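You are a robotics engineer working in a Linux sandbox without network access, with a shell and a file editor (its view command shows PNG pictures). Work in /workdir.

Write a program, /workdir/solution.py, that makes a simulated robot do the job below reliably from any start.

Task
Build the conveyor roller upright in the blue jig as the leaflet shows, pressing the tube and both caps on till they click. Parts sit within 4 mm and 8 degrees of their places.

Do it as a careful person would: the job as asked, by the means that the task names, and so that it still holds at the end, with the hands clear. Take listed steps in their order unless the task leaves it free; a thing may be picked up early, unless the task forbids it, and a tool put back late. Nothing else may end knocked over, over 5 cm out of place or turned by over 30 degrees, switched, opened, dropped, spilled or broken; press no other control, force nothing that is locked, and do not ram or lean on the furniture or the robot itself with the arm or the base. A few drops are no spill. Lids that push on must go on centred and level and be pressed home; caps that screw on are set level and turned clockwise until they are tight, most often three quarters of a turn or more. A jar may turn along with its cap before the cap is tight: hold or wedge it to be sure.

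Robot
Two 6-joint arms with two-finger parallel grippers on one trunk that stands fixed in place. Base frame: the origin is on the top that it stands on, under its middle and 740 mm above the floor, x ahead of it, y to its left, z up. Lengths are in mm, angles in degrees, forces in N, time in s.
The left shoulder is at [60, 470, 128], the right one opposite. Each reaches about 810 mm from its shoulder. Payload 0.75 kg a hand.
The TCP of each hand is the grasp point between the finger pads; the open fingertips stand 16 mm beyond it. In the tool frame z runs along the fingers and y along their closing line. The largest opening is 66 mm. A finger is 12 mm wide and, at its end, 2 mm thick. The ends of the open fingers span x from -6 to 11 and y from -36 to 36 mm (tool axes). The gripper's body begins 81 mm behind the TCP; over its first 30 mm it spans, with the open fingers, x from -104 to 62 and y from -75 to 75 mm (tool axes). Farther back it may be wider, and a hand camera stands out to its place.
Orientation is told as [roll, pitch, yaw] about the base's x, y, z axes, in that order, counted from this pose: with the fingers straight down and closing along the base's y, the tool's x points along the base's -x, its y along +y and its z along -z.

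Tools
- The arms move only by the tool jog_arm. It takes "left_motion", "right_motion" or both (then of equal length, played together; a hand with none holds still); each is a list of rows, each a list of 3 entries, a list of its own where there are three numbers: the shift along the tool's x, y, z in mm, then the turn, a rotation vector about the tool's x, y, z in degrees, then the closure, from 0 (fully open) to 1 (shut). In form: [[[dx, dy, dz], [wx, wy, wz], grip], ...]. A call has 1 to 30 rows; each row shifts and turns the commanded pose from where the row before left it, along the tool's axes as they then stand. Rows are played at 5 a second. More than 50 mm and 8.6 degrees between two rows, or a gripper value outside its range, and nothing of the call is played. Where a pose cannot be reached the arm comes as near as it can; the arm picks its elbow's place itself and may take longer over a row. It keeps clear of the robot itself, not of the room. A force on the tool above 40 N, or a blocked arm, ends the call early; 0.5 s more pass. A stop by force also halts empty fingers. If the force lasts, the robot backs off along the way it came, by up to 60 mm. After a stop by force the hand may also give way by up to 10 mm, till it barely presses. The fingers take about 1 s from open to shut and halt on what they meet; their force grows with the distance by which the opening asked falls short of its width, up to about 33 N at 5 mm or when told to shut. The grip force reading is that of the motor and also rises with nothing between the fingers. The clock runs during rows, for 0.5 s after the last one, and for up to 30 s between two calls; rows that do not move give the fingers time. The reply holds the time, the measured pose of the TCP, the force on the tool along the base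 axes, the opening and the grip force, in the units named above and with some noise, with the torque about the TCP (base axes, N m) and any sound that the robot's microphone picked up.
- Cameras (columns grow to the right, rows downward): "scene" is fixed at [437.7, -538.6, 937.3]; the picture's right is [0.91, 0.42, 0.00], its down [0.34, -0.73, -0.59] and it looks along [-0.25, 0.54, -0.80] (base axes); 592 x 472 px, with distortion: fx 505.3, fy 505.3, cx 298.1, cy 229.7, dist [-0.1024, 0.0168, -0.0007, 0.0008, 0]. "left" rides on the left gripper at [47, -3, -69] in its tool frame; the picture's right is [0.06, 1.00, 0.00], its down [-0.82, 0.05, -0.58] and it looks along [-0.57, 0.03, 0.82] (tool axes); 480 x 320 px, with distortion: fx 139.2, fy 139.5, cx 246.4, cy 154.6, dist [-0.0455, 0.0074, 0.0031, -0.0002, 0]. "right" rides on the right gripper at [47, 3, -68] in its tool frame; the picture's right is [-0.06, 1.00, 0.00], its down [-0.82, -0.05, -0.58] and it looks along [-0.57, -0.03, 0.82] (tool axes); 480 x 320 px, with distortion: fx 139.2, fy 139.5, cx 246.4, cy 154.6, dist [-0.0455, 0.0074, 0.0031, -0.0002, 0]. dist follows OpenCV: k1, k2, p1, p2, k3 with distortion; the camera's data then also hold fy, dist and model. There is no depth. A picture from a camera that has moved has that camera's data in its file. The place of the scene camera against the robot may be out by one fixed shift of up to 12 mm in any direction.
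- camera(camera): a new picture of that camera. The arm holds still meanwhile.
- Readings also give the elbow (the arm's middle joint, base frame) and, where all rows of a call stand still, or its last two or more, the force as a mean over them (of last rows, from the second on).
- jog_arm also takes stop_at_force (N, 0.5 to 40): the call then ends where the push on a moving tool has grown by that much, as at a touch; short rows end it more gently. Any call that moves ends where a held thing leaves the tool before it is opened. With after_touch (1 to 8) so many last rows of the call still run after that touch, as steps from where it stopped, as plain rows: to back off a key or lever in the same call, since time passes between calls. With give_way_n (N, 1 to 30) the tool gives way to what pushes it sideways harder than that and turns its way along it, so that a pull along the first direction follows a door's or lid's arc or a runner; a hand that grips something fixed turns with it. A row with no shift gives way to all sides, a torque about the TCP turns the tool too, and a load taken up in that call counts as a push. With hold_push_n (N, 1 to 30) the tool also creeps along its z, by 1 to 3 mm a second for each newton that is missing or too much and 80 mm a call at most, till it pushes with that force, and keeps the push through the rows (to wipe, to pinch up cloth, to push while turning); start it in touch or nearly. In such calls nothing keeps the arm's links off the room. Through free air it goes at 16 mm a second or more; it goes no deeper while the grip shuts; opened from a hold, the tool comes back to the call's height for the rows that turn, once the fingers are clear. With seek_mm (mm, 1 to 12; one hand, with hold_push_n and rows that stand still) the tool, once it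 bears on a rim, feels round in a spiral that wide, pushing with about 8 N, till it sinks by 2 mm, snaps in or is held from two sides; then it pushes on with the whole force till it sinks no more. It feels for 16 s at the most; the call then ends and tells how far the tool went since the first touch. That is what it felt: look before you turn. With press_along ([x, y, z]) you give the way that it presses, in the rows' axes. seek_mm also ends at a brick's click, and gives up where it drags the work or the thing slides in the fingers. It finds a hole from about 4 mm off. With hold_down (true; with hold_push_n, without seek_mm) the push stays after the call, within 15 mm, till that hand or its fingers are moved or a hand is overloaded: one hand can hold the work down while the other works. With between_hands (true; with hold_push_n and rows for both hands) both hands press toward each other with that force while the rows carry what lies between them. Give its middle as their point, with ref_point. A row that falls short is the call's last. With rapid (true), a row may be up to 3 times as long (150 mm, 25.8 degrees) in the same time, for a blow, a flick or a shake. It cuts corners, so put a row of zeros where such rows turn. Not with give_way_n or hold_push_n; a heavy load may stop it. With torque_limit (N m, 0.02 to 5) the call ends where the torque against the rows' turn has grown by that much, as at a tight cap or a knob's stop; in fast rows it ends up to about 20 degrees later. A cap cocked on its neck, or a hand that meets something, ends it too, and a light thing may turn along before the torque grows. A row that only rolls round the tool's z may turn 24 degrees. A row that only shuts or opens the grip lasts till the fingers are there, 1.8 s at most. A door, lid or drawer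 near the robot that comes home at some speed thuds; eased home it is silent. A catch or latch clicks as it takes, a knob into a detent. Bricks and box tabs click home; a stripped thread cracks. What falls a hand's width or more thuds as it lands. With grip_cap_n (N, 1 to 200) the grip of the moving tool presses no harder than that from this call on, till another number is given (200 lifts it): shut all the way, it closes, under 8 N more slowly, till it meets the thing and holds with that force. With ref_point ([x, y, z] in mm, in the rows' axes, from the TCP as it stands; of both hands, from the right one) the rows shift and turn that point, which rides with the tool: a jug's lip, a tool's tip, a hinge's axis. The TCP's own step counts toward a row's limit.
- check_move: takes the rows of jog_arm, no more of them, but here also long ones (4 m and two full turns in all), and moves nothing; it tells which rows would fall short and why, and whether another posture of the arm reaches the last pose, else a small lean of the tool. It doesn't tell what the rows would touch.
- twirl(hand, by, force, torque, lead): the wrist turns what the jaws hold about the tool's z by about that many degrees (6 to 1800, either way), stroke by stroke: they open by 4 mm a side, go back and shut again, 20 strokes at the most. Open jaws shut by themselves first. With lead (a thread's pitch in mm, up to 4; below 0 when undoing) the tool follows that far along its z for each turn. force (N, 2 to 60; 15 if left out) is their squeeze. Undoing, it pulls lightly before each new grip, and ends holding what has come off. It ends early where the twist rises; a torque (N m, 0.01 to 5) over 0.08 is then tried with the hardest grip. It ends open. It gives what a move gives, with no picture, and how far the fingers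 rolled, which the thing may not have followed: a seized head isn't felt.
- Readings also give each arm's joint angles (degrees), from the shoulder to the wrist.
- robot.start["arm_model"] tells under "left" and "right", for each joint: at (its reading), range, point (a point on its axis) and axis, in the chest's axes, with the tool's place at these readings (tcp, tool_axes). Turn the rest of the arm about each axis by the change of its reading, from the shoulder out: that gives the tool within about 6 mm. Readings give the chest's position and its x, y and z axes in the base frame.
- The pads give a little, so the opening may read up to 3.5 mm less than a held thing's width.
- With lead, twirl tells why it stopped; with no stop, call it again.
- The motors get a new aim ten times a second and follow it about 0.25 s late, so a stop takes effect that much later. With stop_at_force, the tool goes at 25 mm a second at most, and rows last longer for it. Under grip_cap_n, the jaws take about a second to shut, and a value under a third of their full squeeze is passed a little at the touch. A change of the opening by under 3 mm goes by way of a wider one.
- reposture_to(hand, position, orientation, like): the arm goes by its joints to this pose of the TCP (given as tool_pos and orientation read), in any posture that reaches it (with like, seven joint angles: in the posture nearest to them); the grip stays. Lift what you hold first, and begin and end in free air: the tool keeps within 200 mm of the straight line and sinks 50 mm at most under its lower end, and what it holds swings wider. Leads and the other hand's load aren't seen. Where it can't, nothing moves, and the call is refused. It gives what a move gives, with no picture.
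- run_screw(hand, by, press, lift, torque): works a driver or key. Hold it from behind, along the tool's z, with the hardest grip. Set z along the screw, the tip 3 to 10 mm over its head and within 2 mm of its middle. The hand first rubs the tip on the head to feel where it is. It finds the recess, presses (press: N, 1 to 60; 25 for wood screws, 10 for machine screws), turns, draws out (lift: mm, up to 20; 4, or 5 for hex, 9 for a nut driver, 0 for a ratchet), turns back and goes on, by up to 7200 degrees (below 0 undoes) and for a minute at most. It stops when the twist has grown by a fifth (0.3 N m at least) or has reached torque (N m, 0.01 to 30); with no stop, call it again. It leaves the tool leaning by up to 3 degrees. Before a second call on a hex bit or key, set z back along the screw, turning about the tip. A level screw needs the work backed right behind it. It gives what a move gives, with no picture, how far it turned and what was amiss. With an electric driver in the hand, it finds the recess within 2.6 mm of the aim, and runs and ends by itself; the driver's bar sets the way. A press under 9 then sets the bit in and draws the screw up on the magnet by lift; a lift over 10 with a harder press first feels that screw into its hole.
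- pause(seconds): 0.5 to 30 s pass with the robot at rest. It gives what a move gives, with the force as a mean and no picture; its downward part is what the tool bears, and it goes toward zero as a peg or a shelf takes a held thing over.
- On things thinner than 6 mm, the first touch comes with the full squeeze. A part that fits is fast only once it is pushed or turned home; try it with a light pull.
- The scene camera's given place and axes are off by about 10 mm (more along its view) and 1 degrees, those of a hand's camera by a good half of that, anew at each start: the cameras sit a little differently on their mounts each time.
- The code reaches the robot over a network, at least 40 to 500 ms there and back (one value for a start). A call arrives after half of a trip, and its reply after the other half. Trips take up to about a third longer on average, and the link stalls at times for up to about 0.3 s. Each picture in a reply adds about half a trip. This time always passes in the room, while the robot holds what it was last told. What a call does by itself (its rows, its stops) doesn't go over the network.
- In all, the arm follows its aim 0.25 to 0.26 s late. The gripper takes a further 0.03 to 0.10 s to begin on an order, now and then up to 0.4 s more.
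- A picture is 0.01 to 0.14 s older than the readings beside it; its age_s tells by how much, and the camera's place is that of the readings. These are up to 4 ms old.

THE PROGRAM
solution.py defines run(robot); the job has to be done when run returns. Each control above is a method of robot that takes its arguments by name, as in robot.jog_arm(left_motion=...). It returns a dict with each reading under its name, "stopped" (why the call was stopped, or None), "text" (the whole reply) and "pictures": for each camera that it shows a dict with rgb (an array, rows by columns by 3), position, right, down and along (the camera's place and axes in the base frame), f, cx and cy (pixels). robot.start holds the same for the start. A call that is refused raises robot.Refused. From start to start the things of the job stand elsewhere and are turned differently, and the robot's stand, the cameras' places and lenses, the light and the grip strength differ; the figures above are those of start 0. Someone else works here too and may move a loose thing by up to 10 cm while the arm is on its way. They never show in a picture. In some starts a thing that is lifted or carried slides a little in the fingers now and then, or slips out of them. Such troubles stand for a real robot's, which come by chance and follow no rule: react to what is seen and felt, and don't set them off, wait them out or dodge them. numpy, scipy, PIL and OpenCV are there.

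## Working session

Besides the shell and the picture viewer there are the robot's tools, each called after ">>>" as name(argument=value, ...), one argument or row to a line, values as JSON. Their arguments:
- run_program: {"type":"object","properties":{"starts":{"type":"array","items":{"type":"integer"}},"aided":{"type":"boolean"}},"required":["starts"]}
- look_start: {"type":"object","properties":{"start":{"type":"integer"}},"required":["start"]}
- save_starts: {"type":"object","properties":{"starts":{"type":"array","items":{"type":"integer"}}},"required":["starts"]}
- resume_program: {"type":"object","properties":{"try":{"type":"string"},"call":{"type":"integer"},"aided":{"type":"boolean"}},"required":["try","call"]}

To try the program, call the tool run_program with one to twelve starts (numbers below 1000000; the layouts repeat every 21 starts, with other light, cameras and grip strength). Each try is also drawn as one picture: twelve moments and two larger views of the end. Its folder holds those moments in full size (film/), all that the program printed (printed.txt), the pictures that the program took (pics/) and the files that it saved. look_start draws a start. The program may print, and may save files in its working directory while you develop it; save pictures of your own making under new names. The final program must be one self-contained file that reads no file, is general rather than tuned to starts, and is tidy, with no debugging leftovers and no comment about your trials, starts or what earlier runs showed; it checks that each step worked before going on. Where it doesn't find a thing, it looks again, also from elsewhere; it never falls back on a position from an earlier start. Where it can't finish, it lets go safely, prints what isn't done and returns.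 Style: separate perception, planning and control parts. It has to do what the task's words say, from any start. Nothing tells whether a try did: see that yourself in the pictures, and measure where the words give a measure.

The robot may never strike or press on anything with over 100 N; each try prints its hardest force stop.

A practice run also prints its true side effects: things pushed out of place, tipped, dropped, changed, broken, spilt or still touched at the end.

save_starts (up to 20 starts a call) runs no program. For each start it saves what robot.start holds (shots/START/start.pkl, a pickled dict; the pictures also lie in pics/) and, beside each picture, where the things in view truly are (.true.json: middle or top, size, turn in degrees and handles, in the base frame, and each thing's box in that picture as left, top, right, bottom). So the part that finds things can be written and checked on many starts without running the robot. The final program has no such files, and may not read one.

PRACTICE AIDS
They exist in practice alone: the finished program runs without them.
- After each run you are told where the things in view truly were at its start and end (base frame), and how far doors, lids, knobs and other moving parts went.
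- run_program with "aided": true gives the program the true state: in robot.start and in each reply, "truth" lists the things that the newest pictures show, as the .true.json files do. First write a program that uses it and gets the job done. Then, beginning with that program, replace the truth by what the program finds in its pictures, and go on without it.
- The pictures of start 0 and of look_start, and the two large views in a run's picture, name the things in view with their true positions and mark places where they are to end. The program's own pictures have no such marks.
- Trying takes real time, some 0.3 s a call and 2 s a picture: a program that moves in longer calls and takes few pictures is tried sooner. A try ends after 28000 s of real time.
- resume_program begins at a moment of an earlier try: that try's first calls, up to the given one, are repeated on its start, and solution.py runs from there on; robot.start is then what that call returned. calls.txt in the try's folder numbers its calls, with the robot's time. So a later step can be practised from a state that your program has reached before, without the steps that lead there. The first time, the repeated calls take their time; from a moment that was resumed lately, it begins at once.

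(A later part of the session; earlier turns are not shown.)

```bash
cd /workdir/runs; awk '/== deliver yellow/{c=1} /== fetch red/{exit} c' 013_start2/debug.txt | cut -c1-200 | head -75
```

```text
== deliver yellow cap left real 381 truth ([70.0, 238.0, 59.0], 0)
      follow t312.2 c196 p [ 71.3 239.6 299.3] err [ 0.4  1.4 -0.7] [ 0.4 -0.1  0.1] F [-0.3  4.1 -5.4] w 34.3 foot [ 71.3 241.9 265.2]
      follow t317.5 c197 p [258.8 169.8 297. ] err [ 0.6  0.3 -3. ] [ 0.3 -0.  -0. ] F [-4.3  6.4 -6.9] w 34.3 foot [257.7 171.9 262.9]
      follow t319.0 c198 p [259.4 169.7 264.5] err [1.  0.6 0.7] [ 0.2  0.1 -0. ] F [ 3.7 -7.1  3.8] w 33.8 foot [258.2 171.7 230.4]
 - line_up ([257.0, 169.0, 239.0], 1)
  pic37 load True (array([ 0.1,  0. ,  4.2, -0.5, -0.1, -0. ]), 85, 192) H [ 2.2  0.2 38.3] slant -0.2 truth ([257.0, 169.0, 239.0], 1)
  pic37 target True d [ 0.6 -0.2  3.3] yaw -0.6 dskew [-0.2  0.  -0. ] own [-0.   0.   0.   0.   0.   0.  -0.1  0.   0. ] sup [70 65  0 94] [67 52  0 88] skew [-0.2 -0.4  3.3] base [238.3 204.7  -2. ]
      line_up t321.8 c200 p [259.5 169.3 262.9] err [ 0.2  0.4 -0.4] [-0.1 -0.   0.1] F [ 0.8 -2.8  2.8] w 33.8 foot [258.2 171.1 224.6]
  pic38 load True (array([-0.2,  0. ,  0.4, -0. , -0.5,  0. ]), 84, 192) H [ 1.7  0.2 38.7] slant -0.7 truth ([257.0, 169.0, 238.0], 1)
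  pic38 target True d [-0.1 -0.2  0.2] yaw -0.0 dskew [ 0.   0.1 -0. ] own [-0. -0.  0.  0.  0.  0. -0.  0.  0.] sup [59 67  0 90] [67 53  0 88] skew [-0.1 -0.4  3.3] base [238.2 204.5  -1.9]
 - enter ([257.0, 169.0, 238.0], 1)
      enter t324.7 c202 p [239.3 203.  263.8] err [-0.1  0.2  2. ] [-0.4 -0.2  0.2] F [ 4.7 -6.1  4.4] w 33.8 foot [238.1 204.5 225.1]
  pic39 load True (array([ 0.1, -0. , -0.1, -0.2,  0.3, -0. ]), 88, 192) H [ 2.   0.4 38.5] slant -0.5 truth ([237.0, 203.0, 239.0], 1)
  pic39 target True d [-0.3 -0.1 -0.1] yaw 0.2 dskew [-0.   0.  -0.3] own [ 0.1  0.   0.  -0.2 -0.  -0.   0.1  0.   0. ] sup [ 70   0 100  88] [54  0 18 52] skew [-0.2 -0.3  3. ] base [237.9 204.4  -2
      lower t326.9 c204 p [239.  202.3 259.8] err [-0.2 -0.1 -0.4] [-0.  -0.1  0.1] F [0.4 0.5 3. ] w 33.8 foot [237.7 204.2 221.3]
      lower t328.1 c205 p [239.2 201.6 256.5] err [-0.  -0.8 -0.2] [ 0.1  0.1 -0.4] F [ 2.6 -4.1  3.6] w 33.8 foot [237.8 203.5 218. ]
      lower t329.4 c206 p [239.2 202.1 253.6] err [-0.  -0.3  0.5] [ 0.1  0.2 -0.3] F [ 4.2 -5.7  4.4] w 33.8 foot [237.8 204.  215.1]
      lower t330.6 c207 p [239.1 203.9 249.7] err [-0.1  1.5  0.1] [ 0.  -0.2  0.2] F [ 3.8 -6.4  2.9] w 33.8 foot [237.9 205.8 211.2]
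      settle t331.7 c208 p [238.4 202.6 248.9] err [-0.8  0.2  0.3] [-0.2  0.2 -0.3] F [-2.9  3.1 -2. ] w 33.8 foot [237.  204.4 210.4]
      lower t333.0 c209 p [239.7 202.1 245.2] err [ 0.5 -0.3 -0.5] [0. 0. 0.] F [ 1.5 -0.7  3.1] w 33.8 foot [238.3 204.  206.7]
      lower t334.2 c210 p [239.7 202.7 242.7] err [0.5 0.3 0.2] [0.1 0.1 0. ] F [ 4.3 -5.9  3. ] w 33.8 foot [238.3 204.6 204.2]
      lower t335.4 c211 p [239.3 202.6 240.6] err [0.1 0.2 1.4] [0. 0. 0.] F [ 3.9 -5.5  3.1] w 33.8 foot [237.9 204.5 202.1]
      lower t336.6 c212 p [239.5 201.9 236.9] err [ 0.3 -0.5  0.9] [-0.1 -0.  -0.1] F [ 2.7 -3.1  3.3] w 33.8 foot [238.2 203.7 198.4]
      lower t337.9 c213 p [239.4 202.  235.5] err [ 0.2 -0.4  2.7] [-0.1 -0.   0. ] F [ 2.3 -3.4  3.3] w 33.8 foot [238.1 203.8 197. ]
      lower t339.1 c214 p [240.2 201.6 229.8] err [ 1.  -0.8  0.2] [-0.2 -0.2  0. ] F [ 1.9 -3.5  3.7] w 33.8 foot [239.  203.3 191.3]
 - enter ([238.0, 201.0, 205.0], 1)
      lower t340.3 c215 p [240.  201.6 224.6] err [ 0.6 -0.9  1. ] [-0.2 -0.2  0. ] F [ 1.4 -2.3  3.8] w 33.8 foot [238.8 203.3 186.1]
  pic40 load True (array([ 0. , -0. ,  0. , -0. , -0.1,  0. ]), 86, 192) H [ 1.9  0.4 38.6] slant -0.5 truth ([238.0, 201.0, 199.0], 1)
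  pic40 target True d [-0.1 -0.   0.2] yaw -0.0 dskew [-0.1  0.1  0. ] own [-0.  0.  0.  0.  0.  0. -0.  0.  0.] sup [ 67   0 100  95] [53  0 19 47] skew [-0.2 -0.3  3. ] base [237.8 204.4  -1.8]
      lower t342.6 c217 p [239.3 202.4 221.5] err [-0.1 -0.1  0.8] [-0.  -0.1  0.2] F [ 0.9 -3.6  2.7] w 33.8 foot [238.  204.2 182.9]
      lower t343.7 c218 p [239.5 203.3 215.8] err [ 0.1  0.8 -1. ] [-0.1  0.2  0.3] F [ 1.6 -3.5  3.4] w 33.8 foot [238.  205.1 177.3]
      lower t345.0 c219 p [238.4 202.2 211.3] err [-1.  -0.3 -1.7] [ 0.1  0.  -0.2] F [ 0.8 -0.6  3.9] w 33.8 foot [237.  204.2 172.8]
      lower t346.3 c220 p [239.3 202.8 209. ] err [-0.1  0.3 -1.2] [0.1 0.  0.1] F [ 1.8 -5.2  3.2] w 33.8 foot [237.9 204.8 170.5]
      lower t347.5 c221 p [239.3 202.4 207.7] err [-0.1 -0.1  0.3] [-0.   0.1  0.1] F [ 2.7 -4.1  3.4] w 33.8 foot [237.9 204.3 169.2]
      lower t348.8 c222 p [239.3 202.8 203.8] err [-0.1  0.3 -0.8] [-0.   0.1  0.1] F [ 2.1 -3.   2.7] w 33.8 foot [237.9 204.7 165.3]
      lower t350.0 c223 p [238.9 202.6 200.8] err [-0.5  0.1 -1. ] [-0.1  0.   0.1] F [ 1.2 -3.3  2.8] w 33.8 foot [237.5 204.4 162.2]
 - push_home ([237.0, 202.0, 176.0], 1)
      push_home t351.2 c224 p [239.4 202.4 200.1] err [ 0.5 -0.2  1.3] [-0.2 -0.1  0. ] F [ 2.7 -4.8 10. ] w 33.8 foot [238.1 204.1 161.5]
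   !! jog_arm call 225 t 352.6 stopped None heard snap
      push_home t352.6 c225 p [239.4 201.9 199. ] err [ 0.5 -0.7  2.2] [-0.4 -0.3  0.1] F [-0.2 -0.3 16.6] w 33.8 foot [238.2 203.4 160.4]
   !! jog_arm call 226 t 353.8 stopped None heard pop
      push_home t353.8 c226 p [239.3 201.9 198.9] err [ 0.4 -0.7  4.1] [-0.4 -0.3  0.1] F [-0.1 -1.  18.8] w 33.8 foot [238.1 203.4 160.3]
 - let_go ([237.0, 202.0, 174.0], 0)
      relax t355.1 c227 p [239.3 201.9 198.9] err [0. 0. 0.] [0. 0. 0.] F [-0.7  1.4 -1.5] w 33.8 foot [238.1 203.4 160.3]
   grip 66.0 -> 66.0 0.0
      rise t358.5 c229 p [240.  203.9 244.5] err [0.7 2.1 1.5] [-0.2 -0.1 -0. ] F [-2.6  3.4 -5.4] w 66.0
== inspect yellow cap left real 465 truth ([237.0, 202.0, 174.0], 0)
  pic41 target True d [ 0.1 -0.1  0.9] yaw -0.0 dskew [ 0.  -0.1  0. ] own [ 0.1  0.   0.1  0.   0.  -0.   0.1  0.  -0.1 -0.1  0.  -0.1] sup [ 62  70 100  85  85] [ 54  55  19  14 198] skew [-0.2 -0.3
PRINT The yellow cap isn't home; pressing it again.
 - grasp None
      grasp t362.7 c232 p [240.3 201.1 213. ] err [ 0.7 -1.  -0.7] [ 0.2  0.3 -0.1] F [ 0.2 -1.2  4.1] w 66.0
  pic42 target True d [0.2 0.  0.6] yaw 0.0 dskew [ 0.  -0.  -0.1] own [-0.  -0.   0.1 -0.  -0.  -0.  -0.  -0.  -0.   0.1 -0.  -0.8] sup [ 64  78 100  93  83] [ 53  55  20  16 184] skew [-0.2 -0.4  2.
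      lower t365.0 c234 p [239.8 201.1 204.3] err [ 0.  -0.9 -0.1] [ 0.1 -0.1 -0. ] F [ 5.1 -6.   2.8] w 66.0
      lower t366.2 c235 p [239.2 202.1 196.3] err [-0.6  0.1  0.5] [-0.  -0.1 -0. ] F [ 1.8 -3.8  3.4] w 66.0
  pic43 target True d [-0.6 -0.   0.5] yaw 0.0 dskew [0.1 0.1 0. ] own [-0.   0.   0.  -0.   0.  -0.  -0.   0.  -0.   0.   0.  -0.4] sup [60 73 81 94 79] [ 56  57  22  18 172] skew [-0.1 -0.2  3. ] ba
      relax t368.4 c237 p [239.  202.8 195.7] err [-0.2  0.7 -0.6] [0.2 0.1 0.1] F [-1.9  2.3 -3.4] w 66.0
   grip 0 -> 33.8 32.9
 - push_home ([237.0, 202.0, 174.0], 0)
      push_home t371.6 c239 p [238.8 202.8 195.9] err [-0.1  0.1  1.8] [-0.3 -0.2 -0. ] F [ 1.5 -5.  10.1] w 33.8 foot [237.9 204.3 161.1]
      push_home t372.9 c240 p [238.8 202.5 195.9] err [-0.1 -0.2  3.8] [-0.6 -0.4 -0. ] F [-0.6  0.8 16.8] w 33.8 foot [238.  203.8 161.1]
      push_home t374.1 c241 p [238.8 202.5 195.8] err [-0.1 -0.2  5.7] [-0.6 -0.3  0. ] F [-0.3 -2.3 21.1] w 33.8 foot [237.9 203.8 161. ]
      push_home t375.3 c242 p [239.  202.2 196. ] err [ 0.1 -0.5  7.9] [-0.8 -0.4 -0. ] F [-0.2 -0.3 23.5] w 33.8 foot [238.2 203.4 161.2]
      push_home t376.6 c243 p [239.3 201.7 195.9] err [ 0.4 -1.   9.8] [-1.1 -0.6 -0. ] F [ 0.6 -1.5 27.9] w 33.8 foot [238.6 202.8 161.1]
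 - let_go ([238.0, 201.0, 174.0], 0)
      relax t377.8 c244 p [239.5 201.9 196. ] err [0.2 0.2 0.1] [-0.1  0.  -0. ] F [-1.8  0.9 -0.4] w 33.8 foot [238.8 202.9 161.2]
   grip 66.0 -> 65.8 0.1
      rise t381.6 c246 p [239.9 201.9 244.6] err [ 0.3 -0.5  1.6] [-0.2 -0.1 -0. ] F [-2.4  2.3 -5.3] w 65.8
== inspect yellow cap left real 499 truth ([237.0, 202.0, 174.0], 0)
  pic44 target True d [ 0.3  0.4 -0.4] yaw -0.0 dskew [-0.1  0.  -0. ] own [-0.   0.   0.  -0.   0.  -0.  -0.   0.   0.  -0.1  0.1 -0.8] sup [ 52  78 100  85  82] [ 53  55  20  14 197] skew [-0.2 -0.2
PRINT The yellow cap isn't home; pressing it again.
 - grasp None
      grasp t385.8 c249 p [239.6 202.7 213.9] err [ 0.2  0.1 -0. ] [ 0.2  0.1 -0.1] F [ 1.5 -4.3  3.5] w 65.8
  pic45 target True d [ 0.3 -0.3  0. ] yaw -0.0 dskew [ 0.  -0.1 -0. ] own [-0.  -0.   0.  -0.  -0.  -0.  -0.  -0.   0.  -0.  -0.  -0.2] sup [58 68 82 93 78] [ 58  57  23  16 186] skew [-0.2 -0.3  2.9
      lower t388.2 c251 p [239.2 202.1 204.7] err [-0.4 -0.2 -0.3] [-0.   0.1  0. ] F [ 1.  -1.2  4. ] w 65.8
      lower t389.4 c252 p [240.3 202.8 195.2] err [ 0.7  0.5 -0.8] [0.2 0.2 0. ] F [ 0.6 -1.7  2.7] w 65.8
```

```bash
cd /workdir/dev; wc -l src/*.py dbg.py; cat src/10_geom.py src/20_shapes.py
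```

```text
  183 src/10_geom.py
  206 src/20_shapes.py
  194 src/30_vision.py
  149 src/33_track.py
  154 src/35_spot.py
   93 src/37_survey.py
  276 src/40_plan.py
  143 src/50_arm.py
  205 src/60_hand.py
  313 src/70_job.py
   80 dbg.py
 1996 total
import re
from collections import namedtuple
from copy import copy
from itertools import islice

import cv2
import numpy as np
from scipy.linalg import block_diag
from scipy.optimize import least_squares
from scipy.spatial.transform import Rotation

# ---------------------------------------------------------------------------------------------
# Geometry (mm and degrees throughout)
# ---------------------------------------------------------------------------------------------

UP = np.array([0.0, 0.0, 1.0])
FINGERS_DOWN = np.diag([-1.0, 1.0, -1.0])


def vec(*values):
    return np.array(values, float)


def norm(v):
    return float(np.linalg.norm(v))


def unit(v):
    return v / np.linalg.norm(v, axis=-1, keepdims=True)


def turn(rotvec):
    """Rotation matrix of a rotation vector."""
    angle = norm(rotvec)
    if angle < 1e-12:
        return np.eye(3)
    x, y, z = np.asarray(rotvec, float) / angle
    k = np.array([[0, -z, y], [z, 0, -x], [-y, x, 0]])
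    angle = np.radians(angle)
    return np.eye(3) + np.sin(angle) * k + (1 - np.cos(angle)) * k @ k


def rotvec(matrix):
    return Rotation.from_matrix(matrix).as_rotvec(degrees=True)


def angle_between(a, b):
    return float(np.degrees(np.arctan2(norm(np.cross(a, b)), np.dot(a, b))))


def swing(a, b):
    """The least rotation that takes direction a to direction b."""
    axis = np.cross(a, b)
    return turn(axis / max(norm(axis), 1e-12) * angle_between(a, b))


def wrap(degrees):
    return (degrees + 180.0) % 360.0 - 180.0


def grid_of(*axes):
    """All the points of a grid about the origin; each axis is given as (half range, step)."""
    values = [np.arange(-int(half / step), int(half / step) + 1) * step for half, step in axes]
    return np.stack(np.meshgrid(*values), -1).reshape(-1, len(axes)).astype(float)


def level_grid(half_x, half_y, step):
    return grid_of((half_x, step), (half_y, step), (0, 1))


class Pose:
    """A rigid placement: position p and axes R (as columns)."""

    def __init__(self, p=(0, 0, 0), R=None):
        self.p = np.array(p, float)
        self.R = np.eye(3) if R is None else R

    def __matmul__(self, other):
        return Pose(self.p + self.R @ other.p, self.R @ other.R)

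    def inverse(self):
        return Pose(-self.R.T @ self.p, self.R.T)

    def apply(self, points):
        return np.asarray(points, float) @ self.R.T + self.p

    def local(self, points):
        return (np.asarray(points, float) - self.p) @ self.R

    def shifted(self, shift):
        return Pose(self.p + shift, self.R)

    def turned(self, by, about):
        R = turn(by)
        return Pose(about + R @ (self.p - about), R @ self.R)

    def toward(self, other, share):
        return Pose(self.p + share * (other.p - self.p), self.R @ turn(share * rotvec(self.R.T @ other.R)))

    @property
    def axis(self):
        return self.R[..., 2]


def swivel(yaw, pitch):
    """Rotation about y by `pitch`, then about z by `yaw`; takes arrays too."""
    yaw, pitch = np.radians(np.broadcast_arrays(yaw, pitch))
    cy, sy, cp, sp = np.cos(yaw), np.sin(yaw), np.cos(pitch), np.sin(pitch)
    return np.stack([cy * cp, -sy, cy * sp, sy * cp, cy, sy * sp, -sp, 0 * sp, cp], -1).reshape(yaw.shape + (3, 3))


def azimuth(v):
    return np.degrees(np.arctan2(v[..., 1], v[..., 0]))


def hand_axes(yaw, lean):
    """Tool axes: fingers down, their tips swung by `lean` away from the camera's side, then turned by `yaw`."""
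    return swivel(yaw, -np.asarray(lean)) @ FINGERS_DOWN


def pose_of(stance):
    """The tool pose(s) of stance(s): x, y, z, yaw and lean of a hand that closes along a level line."""
    return Pose(stance[..., :3], hand_axes(stance[..., 3], stance[..., 4]))


def stance_of(pose):
    yaw = azimuth(pose.R[:, 1]) - 90
    return np.r_[pose.p, yaw, np.degrees(np.arctan2(pose.axis @ swivel(yaw, 0)[:, 0], -pose.axis[2]))]


class Kinematics:
    """Closed-form model of one arm, elbow up and wrist not flipped; takes arrays of poses too."""

    LOW = vec(-170, -100, 20, -170, 8, -170)
    HIGH = vec(170, 68, 174, 170, 124, 170)
    WORTH = vec(1, 1, 0.4, 1, 1, 1)      # the last degrees of a straightening elbow give little reach

    def __init__(self, model, chest):
        points = np.array(model["point"], float)
        self.shoulder = points[1] + chest
        self.upper = norm(points[3] - points[1])
        self.fore = norm(points[5] - points[3])
        self.hand = norm(np.array(model["tcp"]) - points[5])
        self.crank = model["at"][3] - angle_between(points[3] - points[1], points[5] - points[3])

    def links(self, q):
        """Elbow, wrist and tool pose at joint angles q."""
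        q = np.moveaxis(q, -1, 0)
        elbow = self.shoulder + swivel(q[0], q[1] + self.crank)[..., 2] * self.upper
        forearm = swivel(q[0], q[1] + q[2])
        wrist = elbow + forearm[..., 2] * self.fore
        R = forearm @ swivel(q[3], q[4]) @ swivel(q[5], 0)
        return elbow, wrist, Pose(wrist + R[..., 2] * self.hand, R)

    def forward(self, q):
        return self.links(q)[2]

    def joints(self, pose):
        d = pose.p - pose.axis * self.hand - self.shoulder
        cosine = ((d * d).sum(-1) - self.upper ** 2 - self.fore ** 2) / (2 * self.upper * self.fore)
        bend = np.arccos(np.clip(cosine, -1, 1))
        raised = np.arctan2(np.hypot(d[..., 0], d[..., 1]), d[..., 2]) - np.arctan2(
            self.fore * np.sin(bend), self.upper + self.fore * np.cos(bend))
        raised, bend = np.degrees([raised, bend])
        m = np.swapaxes(swivel(azimuth(d), raised + bend), -1, -2) @ pose.R
        wrist = np.degrees([np.arctan2(m[..., 1, 2], m[..., 0, 2]), np.arccos(np.clip(m[..., 2, 2], -1, 1)),
                            np.arctan2(m[..., 2, 1], -m[..., 2, 0])])
        return np.stack([azimuth(d), raised - self.crank, bend + self.crank, *wrist], -1)

    def margin(self, q):
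        """Degrees left to the nearest joint limit; negative where a pose is out of reach."""
        return np.minimum((q - self.LOW) * self.WORTH, self.HIGH - q).min(-1)

    def polar(self, stance):
        """A stance as distance and bearing from the shoulder, height, yaw against that bearing, and lean."""
        d = stance[..., :2] - self.shoulder[:2]
        return np.stack([np.linalg.norm(d, axis=-1), azimuth(d), stance[..., 2],
                         wrap(stance[..., 3] - azimuth(d)), stance[..., 4]], -1)

    def stance(self, polar):
        radius, bearing, z, yaw, lean = np.moveaxis(polar, -1, 0)
        return np.stack([self.shoulder[0] + radius * np.cos(np.radians(bearing)),
                         self.shoulder[1] + radius * np.sin(np.radians(bearing)), z, bearing + yaw, lean], -1)


# ---------------------------------------------------------------------------------------------
# Shapes of the things, each in a frame of its own with z up from its foot
# ---------------------------------------------------------------------------------------------

SEEN, BENCH, OTHER, BLUE, YELLOW, RED, WHITE, PAPER, GREY, BLACK, DARK = range(11)      # classes of colour


def circle(radius, z, count):
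    """Points and tangents."""
    a = np.linspace(0, 2 * np.pi, count, endpoint=False)
    return (np.c_[radius * np.cos(a), radius * np.sin(a), np.full(count, float(z))],
            np.c_[-np.sin(a), np.cos(a), 0 * a])


def line(a, b, count):
    """Points and tangents."""
    a, b = np.asarray(a, float), np.asarray(b, float)
    return a + (b - a) * ((np.arange(count) + 0.5) / count)[:, None], np.tile(unit(b - a), (count, 1))


def joined(pieces):
    return [np.concatenate(column) for column in zip(*pieces)]


def span_inside(points, eye, normals, offsets):
    """The stretch of each sight line (0 at the point, 1 at the eye) where normals . x <= offsets."""
    excess = points @ normals.T - offsets
    slope = (eye - points) @ normals.T
    t = -excess / np.where(abs(slope) < 1e-9, 1e-9, slope)
    return np.where(slope < 0, t, 0).max(1).clip(min=0), np.where(slope >= 0, t, 1).min(1).clip(max=1)


class Shape:
    """A stack of cylinders (radius, foot, top), on an optional plate (half width, half depth, top).

    `top` and `foot` list the rings (radius, colour inside it) that show on its two ends.
    """

    def __init__(self, cylinders, colour, top=(), foot=(), plate=None):
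        self.cylinders, self.colour, self.plate = cylinders, colour, plate
        self.height = max(c[2] for c in cylinders)
        self.radius = max(c[0] for c in cylinders)
        self.ends = ((self.height, 1, top), (0, -1, foot))
        self.skin = joined(self.patches())
        self.hull = np.vstack([circle(r, z, 12)[0] for r, *levels in cylinders for z in levels]
                              + ([self.corners(0), self.corners(plate[2])] if plate else []))

    def corners(self, z):
        w, d = self.plate[:2]
        return vec([w, d, z], [-w, d, z], [-w, -d, z], [w, -d, z])

    def patches(self):
        """Sample points of the surface, with their normals (as long as their area) and colours."""
        for r, foot, top in self.cylinders:
            levels = int(1 + (top - foot) / 25)
            for z in foot + (np.arange(levels) + 0.5) * (top - foot) / levels:
                points = circle(r, z, 8)[0]
                yield points, points * vec(1, 1, 0) * np.pi / 4 * (top - foot) / levels, np.full(8, self.colour)
        for end, way, rings in self.ends[:1 if self.plate else 2]:
            radii = sorted({0} | {c[0] for c in self.cylinders} | {ring[0] for ring in rings})
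            for inner, outer in zip(radii, radii[1:]):
                z = way * max(way * z for r, *levels in self.cylinders if r >= outer for z in levels)
                colour = next((colour for r, colour in rings if r >= outer), self.colour)
                normal = way * UP * np.pi * (outer ** 2 - inner ** 2) / 6
                yield circle((inner + 2 * outer) / 3, z, 6)[0], np.tile(normal, (6, 1)), np.full(6, colour)
        if self.plate:
            corners = self.corners(self.plate[2]) * vec(0.8, 0.8, 1)
            points = np.vstack([line(a, b, 4)[0] for a, b in zip(corners, np.roll(corners, 1, 0))])
            area = 4 * self.plate[0] * self.plate[1] - np.pi * self.radius ** 2
            yield points, np.tile(UP * area / 16, (16, 1)), np.full(16, self.colour)

    def outline(self, eye):
        """Points and tangents of the edges that may show from the eye."""
        radii = [c[0] for c in self.cylinders]
        pieces = [circle(r, z, int(16 + 1.2 * r)) for z, way, rings in self.ends for r, _ in rings
                  if way * (eye[2] - z) > 0 and r not in radii]
        for r, foot, top in self.cylinders:
            for z, way in ((top, 1), (foot, -1)):
                points, tangents = circle(r, z, int(16 + 1.2 * r))
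                shows = (points[:, :2] @ eye[:2] > r * r) | (way * (eye[2] - z) > 0)
                pieces.append((points[shows], tangents[shows]))
            reach = np.hypot(eye[0], eye[1])
            if reach > 1.05 * r and top - foot > 6:
                count = int(2 + (top - foot) / 3 * np.sqrt(reach ** 2 - r ** 2) / norm(eye - (top + foot) / 2 * UP))
                for side in (-1, 1):
                    a = np.arctan2(eye[1], eye[0]) + side * np.arccos(r / reach)
                    x, y = r * np.cos(a), r * np.sin(a)
                    pieces.append(line([x, y, foot], [x, y, top], count))
        if self.plate:
            corners = self.corners(0)
            for a, b in zip(corners, np.roll(corners, 1, 0)):
                middle = (a + b) / 2
                z = 0 if (eye - middle) @ middle > 0 else self.plate[2]
                pieces.append(line(a + z * UP, b + z * UP, int(4 + norm(a - b) / 7)))
        return joined(pieces)

    def hides(self, points, eye, grow=-0.15):
        """Which of the points this shape, grown by that much, hides from the eye."""
        hidden = np.zeros(len(points), bool)
        way = (eye - points)[:, :2]
        for r, foot, top in self.cylinders:
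            t0, t1 = span_inside(points, eye, vec([0, 0, 1], [0, 0, -1]), vec(top, -foot) + grow)
            t = np.clip(-(points[:, :2] * way).sum(1) / ((way * way).sum(1) + 1e-9), t0, t1)
            hidden |= (t0 < t1) & (np.linalg.norm(points[:, :2] + t[:, None] * way, axis=1) < r + grow)
        if self.plate:
            t0, t1 = span_inside(points, eye, np.r_[np.eye(3), -np.eye(3)], np.r_[self.plate, self.plate[:2], 0] + grow)
            hidden |= t0 < t1
        return hidden

    def distance(self, points):
        """How far the points lie outside the shape (negative inside)."""
        aside, z = np.hypot(points[..., 0], points[..., 1]), points[..., 2]
        gaps = [np.stack([aside - r, abs(z - (foot + top) / 2) - (top - foot) / 2], -1) for r, foot, top in self.cylinders]
        gaps = [outside(gap) for gap in gaps]
        if self.plate:
            gaps.append(outside(abs(points) - self.plate))
        return np.min(gaps, 0)


def outside(gaps):
    """Signed distance from a box, given the gaps along its axes."""
    return np.linalg.norm(gaps.clip(min=0), axis=-1) + gaps.max(-1).clip(max=0)


class Leaflet:
    """The leaflet on its stand: a face that leans back along y."""

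    HALF_WIDTH, FOOT, TOP, BACK = 210.0, vec(0, -96, 0), vec(0, 50, 264), 96.0
    NORMAL = np.cross(vec(1, 0, 0), unit(TOP - FOOT))

    def on_face(self, across, upward):
        """Points of the face's plane; the face spans -1 to 1 across and 0 to 1 upward."""
        across, upward = (a.ravel()[:, None] for a in np.meshgrid(across, upward))
        return self.FOOT + upward * (self.TOP - self.FOOT) + across * vec(self.HALF_WIDTH, 0, 0)

    def outline(self, eye):
        corners = self.on_face([-1, 1], [0, 1])[[0, 1, 3, 2]]
        return joined([line(a, b, 24) for a, b in zip(corners, np.roll(corners, 1, 0))])

    def hides(self, points, eye, grow=-0.15):
        normals = np.vstack([self.NORMAL, -self.NORMAL, np.eye(3)[[0, 2]], -np.eye(3)[[0, 2]]])
        plane = self.NORMAL @ self.FOOT
        t0, t1 = span_inside(points, eye, normals, vec(plane, 4 - plane, self.HALF_WIDTH, self.TOP[2], self.HALF_WIDTH, 0) + grow)
        return t0 < t1

    def distance(self, points):
        across = np.maximum.reduce([(points - self.FOOT) @ self.NORMAL, points[..., 2] - self.TOP[2],
                                    points[..., 1] - self.BACK, self.FOOT[1] - points[..., 1]])
        return outside(np.stack([across, abs(points[..., 0]) - self.HALF_WIDTH], -1))


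class Fingers:
    """The two finger ends at a given opening, in the tool frame."""

    def __init__(self, opening):
        self.half = opening / 2

    def outline(self, eye):
        near, far = vec(9.06, self.half + 0.58, 16.23), vec(-0.75, self.half + 0.09, 15.15)
        corners = [near + 30 * vec(0.196, 0.453, -1), near, far, far + 50 * vec(-0.36, 0.098, -1)]
        pieces = []
        for mirror in (vec(1, 1, 1), vec(1, -1, 1)):
            for a, b, count in zip(corners, corners[1:], (14, 5, 14)):
                a, b = (a + 0.07 * (b - a)) * mirror, (b - 0.07 * (b - a)) * mirror
                pieces.append(line(a, b, count))
        return joined(pieces)

    def hides(self, points, eye, grow=-5.0):
        hidden = np.zeros(len(points), bool)
        for s in (-1, 1):
            normals = vec([0, 0, 1], [0, 0, -1], [0, -s, -0.098], [0, s, 0.55], [-1, 0, 0.36], [1, 0, 0.2])
            offsets = vec(16, 70, -self.half - 1.6, self.half + 10.3, 6.2, 12.3) + grow
            t0, t1 = span_inside(points, eye, normals, offsets)
            hidden |= t0 < t1
        return hidden


LEAFLET = Leaflet()
JIG = Shape([(20, 12, 42)], BLUE, top=[(8.2, OTHER), (20, OTHER)], plate=(55, 55, 12))
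HOLDER = Shape([(11.7, 5, 32)], WHITE, plate=(20, 30, 5))
SPINDLE = Shape([(3.5, 0, 2.5), (6, 2.5, 192.5), (3.5, 192.5, 195)], OTHER)
PULLEY = Shape([(22.8, 0, 28), (25, 28, 32), (21.6, 32, 44), (19.6, 44, 46)], DARK,
               top=[(6.8, DARK), (19.6, GREY)], foot=[(6.8, DARK), (22.8, GREY)])
TUBE = Shape([(25, 0, 100)], DARK, top=[(21.9, BLACK)], foot=[(21.9, BLACK)])
BEARING_CAP = Shape([(21.3, 0, 12), (25, 12, 17), (18, 17, 27.7)], YELLOW,
                    top=[(6.3, OTHER), (8.6, OTHER), (11.7, OTHER), (13.6, OTHER)], foot=[(6.3, OTHER)])
SPINDLE_CAP = Shape([(10.5, 0, 20)], RED, foot=[(6.2, OTHER)])

MAX_OPENING = 66.0
PADS = vec(3, 0, 9)      # the point between the pads, in the tool frame, that is set on a part's axis
SPINDLE_TOP = 207.0      # above the bench, once it stands in the jig
OVER_STACK = SPINDLE_TOP + 36      # height of a hand whose fingertips are clear of the stack
HOLDER_FLOOR = 6.0       # where the spindle's foot is in its holder

# A part is gripped with the fingertips `tips` above its foot, where it is `width` across. On its way down it has
# to find the tops of its `gates`, the first of them `entry` above the bench; its foot is home at the height `seat`.
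Part = namedtuple("Part", "name shape tips width gates entry seat clicks reversible")
PARTS = (
    Part("spindle", SPINDLE, 134.0, 12.0, (JIG,), 42.0, 12.0, False, True),
    Part("pulley", PULLEY, 34.0, 43.2, (SPINDLE,), SPINDLE_TOP, 42.0, False, False),
    Part("tube", TUBE, 73.0, 50.0, (SPINDLE, PULLEY), SPINDLE_TOP, 74.0, True, True),
    Part("yellow cap", BEARING_CAP, 19.0, 36.0, (SPINDLE, TUBE), SPINDLE_TOP, 160.0, True, False),
    Part("red cap", SPINDLE_CAP, 6.0, 21.0, (SPINDLE,), SPINDLE_TOP, 191.0, True, False),
)
```

```bash
cd /workdir/dev; cat src/30_vision.py src/33_track.py
```

```text
# ---------------------------------------------------------------------------------------------
# Perception: pictures, and fitting shapes to their edges
# ---------------------------------------------------------------------------------------------

def sample(image, pixels):
    flat = np.nan_to_num(pixels).reshape(-1, 2).clip(-10, 2000).astype(np.float32)
    grid = np.zeros((-(-len(flat) // 1024) * 1024 or 1024, 2), np.float32)
    grid[:len(flat)] = flat
    values = cv2.remap(image, grid.reshape(-1, 1024, 2), None, cv2.INTER_LINEAR, borderMode=cv2.BORDER_REPLICATE)
    return values.reshape(len(grid), -1)[:len(flat)].reshape(pixels.shape[:-1] + image.shape[2:])


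class View:
    """One picture with its lens and the pose of its `camera`.

    That of a hand also has the hand's `eye`, its pose as read (`reading`) and as believed (`tool`), and its `fingers`.
    """

    def __init__(self, picture):
        self.rgb = picture["rgb"]
        u, _, v = np.linalg.svd(np.c_[picture["right"], picture["down"], picture["along"]])
        self.camera = Pose(picture["position"], u @ v)
        self.focal = vec(picture["f"], picture.get("fy", picture["f"]))
        self.middle = vec(picture["cx"], picture["cy"])
        self.dist = np.array(picture.get("dist", np.zeros(5)), float)
        self.size = vec(*self.rgb.shape[1::-1])
        self.eye = self.reading = self.tool = self.fingers = None
        tones = np.sqrt(self.rgb.astype(np.float32) + 8) * 20
        self.tones = cv2.GaussianBlur(tones, (0, 0), 0.6)

    def project(self, local):
        """Pixels of points given in the camera's frame; those behind or far aside land off the picture."""
        depth = np.maximum(local[..., 2], 1e-6)
        x, y = local[..., 0] / depth, local[..., 1] / depth
        r2 = x * x + y * y
        k1, k2, p1, p2, k3 = self.dist
        limit = 2.0 * ((self.size / 2 / self.focal) ** 2).sum()
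        q = np.minimum(r2, limit)
        scale, skew = 1 + q * (k1 + q * (k2 + q * k3)), r2 < limit
        return np.stack([x * scale + skew * (2 * p1 * x * y + p2 * (r2 + 2 * x * x)),
                         y * scale + skew * (p1 * (r2 + 2 * y * y) + 2 * p2 * x * y)], -1) * self.focal + self.middle

    def rays(self, pixels):
        """Directions of the pixels in the camera's frame."""
        lens = vec([self.focal[0], 0, self.middle[0]], [0, self.focal[1], self.middle[1]], [0, 0, 1])
        flat = cv2.undistortPoints(pixels[:, None], lens, self.dist)[:, 0]
        return unit(np.c_[flat, np.ones(len(flat))])

    def inside(self, pixels, border=2.0):
        return ((pixels > border) & (pixels < self.size - 1 - border)).all(-1)

    def trace(self, camera, bodies, index):
        """The visible outline of one of the bodies (shape, pose): its points, pixels and pixel normals."""
        shape, pose = bodies[index]
        points, tangents = shape.outline(pose.local(camera.p))
        relative = camera.inverse() @ pose
        pixels = self.project(relative.apply(points))
        along = self.project(relative.apply(points + 0.1 * tangents)) - pixels
        seen = self.inside(pixels)
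        for k, (other, place) in enumerate(bodies):
            where, eye = place.local(pose.apply(points)), place.local(camera.p)
            if k == index:
                seen &= ~other.hides(where, eye)
            elif norm(place.local(pose.p)[:2]) < 12 and not isinstance(other, Fingers):
                seen &= ~other.hides(where, eye, 0.3)
            else:
                seen &= ~other.hides(where, eye, 1.2)
        points, pixels, normals = points[seen], pixels[seen], unit(np.c_[along[:, 1], -along[:, 0]][seen] + 1e-12)
        # A far edge that runs close beside a near one would be taken for it.
        gaps, depth = pixels[:, None] - pixels, np.linalg.norm(relative.apply(points), axis=1)
        beside = (abs(abs((gaps * normals).sum(-1)) - 1.5) < 1.3) & ((gaps * gaps).sum(-1) < 20)
        seen = ~(beside & (depth[:, None] > depth + 40)).any(1)
        return points[seen], pixels[seen], normals[seen]

    def slope(self, pixels, normals):
        """How sharply the colour changes across an edge supposed at these pixels."""
        side = 1.2 * normals[..., ::-1] * vec(1, -1)
        step = sum(sample(self.tones, pixels + k * side + 0.5 * normals) - sample(self.tones, pixels + k * side - 0.5 * normals)
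                   for k in (-1, 0, 1))
        return np.linalg.norm(step, axis=-1) / 3

    def edges(self, pixels, normals, reach):
        """Offset along each normal to the likeliest edge within reach, and its strength."""
        t = np.arange(-reach - 0.5, reach + 0.51, 0.25)
        g = self.slope(pixels[:, None] + t[:, None] * normals[:, None], normals[:, None])
        g = (g[:, :-2] + 2 * g[:, 1:-1] + g[:, 2:]) / 4
        a, b, c, t = g[:, :-2], g[:, 1:-1], g[:, 2:], t[2:-2]
        score = np.where((b >= a) & (b >= c), np.sqrt(b) * np.exp(-0.5 * (t / reach) ** 2), 0)
        at = np.arange(len(g)), score.argmax(1)
        offset = t[at[1]] + 0.125 * (a[at] - c[at]) / np.minimum(a[at] - 2 * b[at] + c[at], -1e-6)
        return offset, np.where(score[at] > 0, b[at], 0)


class Fit:
    """Fits parameters so that outlines lie on edges.

    `scene(x)` gives (view, camera pose, bodies) for each picture. The first `fitted` bodies are fitted and the
    others only hide things. The parameters are expected near zero, with that covariance. Afterwards `support`
    tells for each body what share of its outline lies on edges.
    """

    FAINT = 4.0      # weakest slope that counts as an edge
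    NOISE = 0.6      # px; generous, as neighbouring points err together
    BUDGET = 5000    # candidates in a scan
    RIVALS = 4       # of these, how many are followed up

    def __init__(self, scene, fitted, covariance):
        self.scene, self.fitted, self.covariance = scene, fitted, covariance
        self.prior = np.linalg.inv(covariance)
        self.x = np.zeros(len(covariance))
        self.support, self.shown = np.zeros(fitted), np.zeros(fitted)

    def traces(self, which):
        traces = [Trace(i, k, view, *view.trace(camera, bodies, k))
                  for i, (view, camera, bodies) in enumerate(self.scene(self.x)) for k in which]
        return [trace for trace in traces if len(trace.points) > 3]

    def flow(self, traces):
        """How the outline points move in the pictures with each parameter."""
        def pixels(x):
            scene = [(camera.inverse(), bodies) for _, camera, bodies in self.scene(x)]
            return np.vstack([t.view.project((scene[t.picture][0] @ scene[t.picture][1][t.body][1]).apply(t.points))
                              for t in traces])

        return (np.array([pixels(self.x + 0.01 * e) for e in np.eye(len(self.x))]) - pixels(self.x)) / 0.01

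    def scan(self, body, strong):
        """Tries all the likely changes that move the body most. Returns the few with most edges under its outline."""
        traces = self.traces([body])
        if not traces:
            return [self.x]
        flow, root = self.flow(traces), np.linalg.cholesky(self.covariance)
        across = (flow * np.vstack([t.normals for t in traces])).sum(-1) / np.sqrt(flow.shape[1])
        ways, sizes, _ = np.linalg.svd(root.T @ across, full_matrices=False)
        ways, sizes, step = root @ ways[:, :3], sizes[:3], 0.7
        while np.prod(2 * (3.5 * sizes / step).astype(int) + 1) > self.BUDGET:
            step *= 1.1
        grid = grid_of(*((3.5, step / size) for size in sizes))
        changes = grid @ ways.T
        x, first = self.x + changes, 0
        score = -(x @ self.prior * x).sum(1)
        for t in traces:
            moved = t.pixels + np.tensordot(changes, flow[:, first:first + len(t.points)], 1)
            score += np.sqrt(t.view.slope(moved, t.normals).clip(max=strong) / strong).sum(1)
            first += len(t.points)
        peaks = []
        while len(peaks) < self.RIVALS and np.isfinite(score.max()):
            best = score.argmax()
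            peaks.append(x[best])
            score[np.linalg.norm((grid - grid[best]) * sizes, axis=1) < 2 + step] = -np.inf
        return peaks

    def refine(self, x, bodies, reaches):
        self.x = x
        for reach in reaches:
            traces = self.traces(range(bodies))
            if not traces:
                break
            offset, strength = np.hstack([t.view.edges(t.pixels, t.normals, reach) for t in traces])
            jacobian = (self.flow(traces) * np.vstack([t.normals for t in traces])).sum(-1).T
            trust = (strength > self.FAINT) * np.minimum(strength / (3 * self.FAINT), 1) / self.NOISE ** 2
            step = np.zeros(len(self.x))
            for width in (reach, 0.6 * reach, 0.35 * reach, 0.3 * reach, 0.3 * reach):
                weight = trust / (1 + ((offset - jacobian @ step) / width) ** 2) ** 2
                information = jacobian.T @ (weight[:, None] * jacobian) + self.prior
                step = np.linalg.solve(information, jacobian.T @ (weight * offset) - self.prior @ self.x)
            self.x, self.covariance = self.x + step, np.linalg.inv(information)
            good = (strength > self.FAINT) & (abs(offset - jacobian @ step) < 0.7)
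            owner = np.concatenate([[t.body] * len(t.points) for t in traces])
            self.shown = np.bincount(owner, minlength=self.fitted)
            self.support = np.bincount(owner, good, self.fitted) / np.maximum(self.shown, 1)
        return self

    @property
    def share(self):
        return self.support @ self.shown / max(self.shown.sum(), 12)

    @property
    def merit(self):
        return (self.support - 0.4) @ self.shown - self.x @ self.prior @ self.x

    def solve(self, strong=25.0):
        """Finds the bodies one after the other, each narrowing the search for the next. Returns the best fit."""
        fits = [self]
        for body in range(self.fitted):
            rivals = [copy(fit).refine(x, body + 1, (2.5, 1.75)) for fit in fits for x in fit.scan(body, strong)]
            rivals.sort(key=lambda fit: -fit.merit)
            fits = rivals[:1] + [fit for fit in rivals if abs(fit.x - rivals[0].x).max() > 1.5
                                 and fit.merit > rivals[0].merit - 20][:1]
        return fits[0].refine(fits[0].x, self.fitted, (1.5, 1.25))


Trace = namedtuple("Trace", "picture body view points pixels normals")


# ---------------------------------------------------------------------------------------------
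# Perception: measuring things against the hand
# ---------------------------------------------------------------------------------------------

WELL_SEEN = 0.42      # share of an outline that has to lie on edges


def covariance_of(*spreads):
    return np.diag(np.hstack(spreads) ** 2.0)


def best_fit(scene, fitted, usual, wide):
    """The fit within the usual covariance, unless that is poor and one within the wide one is clearly better."""
    fit = Fit(scene, fitted, usual).solve()
    if wide is None or fit.share > 0.68:
        return fit
    other = Fit(scene, fitted, wide).solve()
    return other if other.merit > fit.merit + 0.08 * fit.shown.sum() else fit


class Eye:
    """A hand's camera: where it sits on the gripper (`mount`), and how that is turned against its readings (`skew`)."""

    def __init__(self, picture, reading):
        self.nominal = self.mount = reading.inverse() @ View(picture).camera
        self.skew = Pose()
        self.skews = []              # as measured in other postures

    def forget_posture(self):
        """Goes back to the skew that is usual for this hand."""
        self.skews.append(rotvec(self.skew.R))
        self.skew = Pose(R=turn(np.median(self.skews, 0)))

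    def view(self, picture, opening):
        view = View(picture)
        view.eye, view.reading, view.fingers = self, view.camera @ self.nominal.inverse(), Fingers(opening)
        self.place(view)
        return view

    def place(self, view):
        view.tool = view.reading @ self.skew
        view.camera = view.tool @ self.mount

    def calibrate(self, views):
        """Finds the mount from the fingers in the pictures. Returns whether they showed well."""
        def mount(x):
            return self.nominal @ Pose(x[:3], turn(x[3:]))

        fit = Fit(lambda x: [(view, mount(x), [(view.fingers, Pose())]) for view in views], 1,
                  covariance_of(4.5, 4.5, 8, [0.4] * 3)).solve(strong=50.0)
        self.mount = mount(fit.x)
        for view in views:
            self.place(view)
        return fit.support[0] > 0.6


class Target:
    """Bodies that stand one on the other, followed from picture to picture as one arm's readings place them.

    Unknown are their common shift and yaw, the skew of the hand, and the lean and the rise of each body.
    """

    def __init__(self, eye, bodies, spread, lean=0.05):
        eye.forget_posture()
        self.eye, self.bodies, self.last = eye, [bodies[0]], None
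        self.covariance = covariance_of(spread, spread, 4, 6, 1.4, 1.4, 1.0, lean, lean, 0.05)
        for body in bodies[1:]:
            self.add(body)

    def add(self, body, lean=0.6, rise=0.3):
        self.bodies = self.bodies + [body]
        self.covariance = block_diag(self.covariance, covariance_of(lean, lean, rise))

    def remove_last(self):
        self.bodies, self.covariance = self.bodies[:-1], self.covariance[:-3, :-3]

    @property
    def base(self):
        return self.bodies[0][1]

    @property
    def last_pose(self):
        return self.bodies[-1][1]

    def top_of(self, shape):
        return dict(self.bodies)[shape].apply(shape.height * UP)

    def placed(self, x):
        pivot = self.base.apply(self.bodies[0][0].height / 2 * UP)
        return [(shape, pose.turned(vec(*own[:2], x[3] * (k == 0)), pivot).shifted(x[:3] + own[2] * UP))
                for k, ((shape, pose), own) in enumerate(zip(self.bodies, x[7:].reshape(-1, 3)))]

    def drift(self, reading):
        """What the readings' errors may have changed by since the last picture."""
        step = Pose() if self.last is None else self.last.inverse() @ reading
        way = norm(step.p) + 3 * norm(rotvec(step.R))
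        return covariance_of([0.2 + 0.015 * way] * 3, 0, [0.08 + 0.004 * way] * 3, [0] * 3 * len(self.bodies))

    def update(self, view, load=None, key=None):
        """Takes in a picture, if the bodies show well in it and the `key` shape among them. Returns whether they did."""
        in_hand = [(view.fingers, Pose())] + ([(load.part.shape, load.pose)] if load else [])

        def skew(x):
            return self.eye.skew @ Pose(R=turn(x[4:7]))

        def scene(x):
            tool = view.reading @ skew(x)
            return [(view, tool @ self.eye.mount, self.placed(x) + [(shape, tool @ pose) for shape, pose in in_hand])]

        covariance = self.covariance + self.drift(view.reading)
        doubt = covariance_of(5, 5, 4, 5, 2, 2, 0, [0] * 3 * len(self.bodies))
        fit = best_fit(scene, len(self.bodies), covariance, covariance + doubt if key else None)
        keys = [k for k, (shape, _) in enumerate(self.bodies) if shape is key]
        if fit.share < WELL_SEEN or (fit.support[keys] < WELL_SEEN).any():
            return False
        self.bodies, self.eye.skew = self.placed(fit.x), skew(fit.x)
        self.covariance, self.last = fit.covariance, view.reading
        return True


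class Load:
    """A part in the fingers, with its pose in the tool frame."""

    def __init__(self, part, pose):
        self.part, self.pose = part, pose

    @property
    def points(self):
        return self.pose.apply(self.part.shape.hull)

    @property
    def slant(self):
        return float(slant_of(self.pose.axis, np.eye(3)))

    def update(self, view):
        """Measures how the part sits now, for it may have slid. Returns whether it showed well."""
        def pose(x):
            return self.pose.turned(x[3:], PADS).shifted(x[:3])

        def scene(x):
            return [(view, view.eye.mount, [(self.part.shape, pose(x)), (view.fingers, Pose())])]

        fit = best_fit(scene, 1, covariance_of(1.5, 0.6, 2, 1.2, 2, 1.2), covariance_of(5, 0.8, 7, 2, 8, 2))
        if fit.share < WELL_SEEN:
            return False
        self.pose = pose(fit.x)
        return True
```

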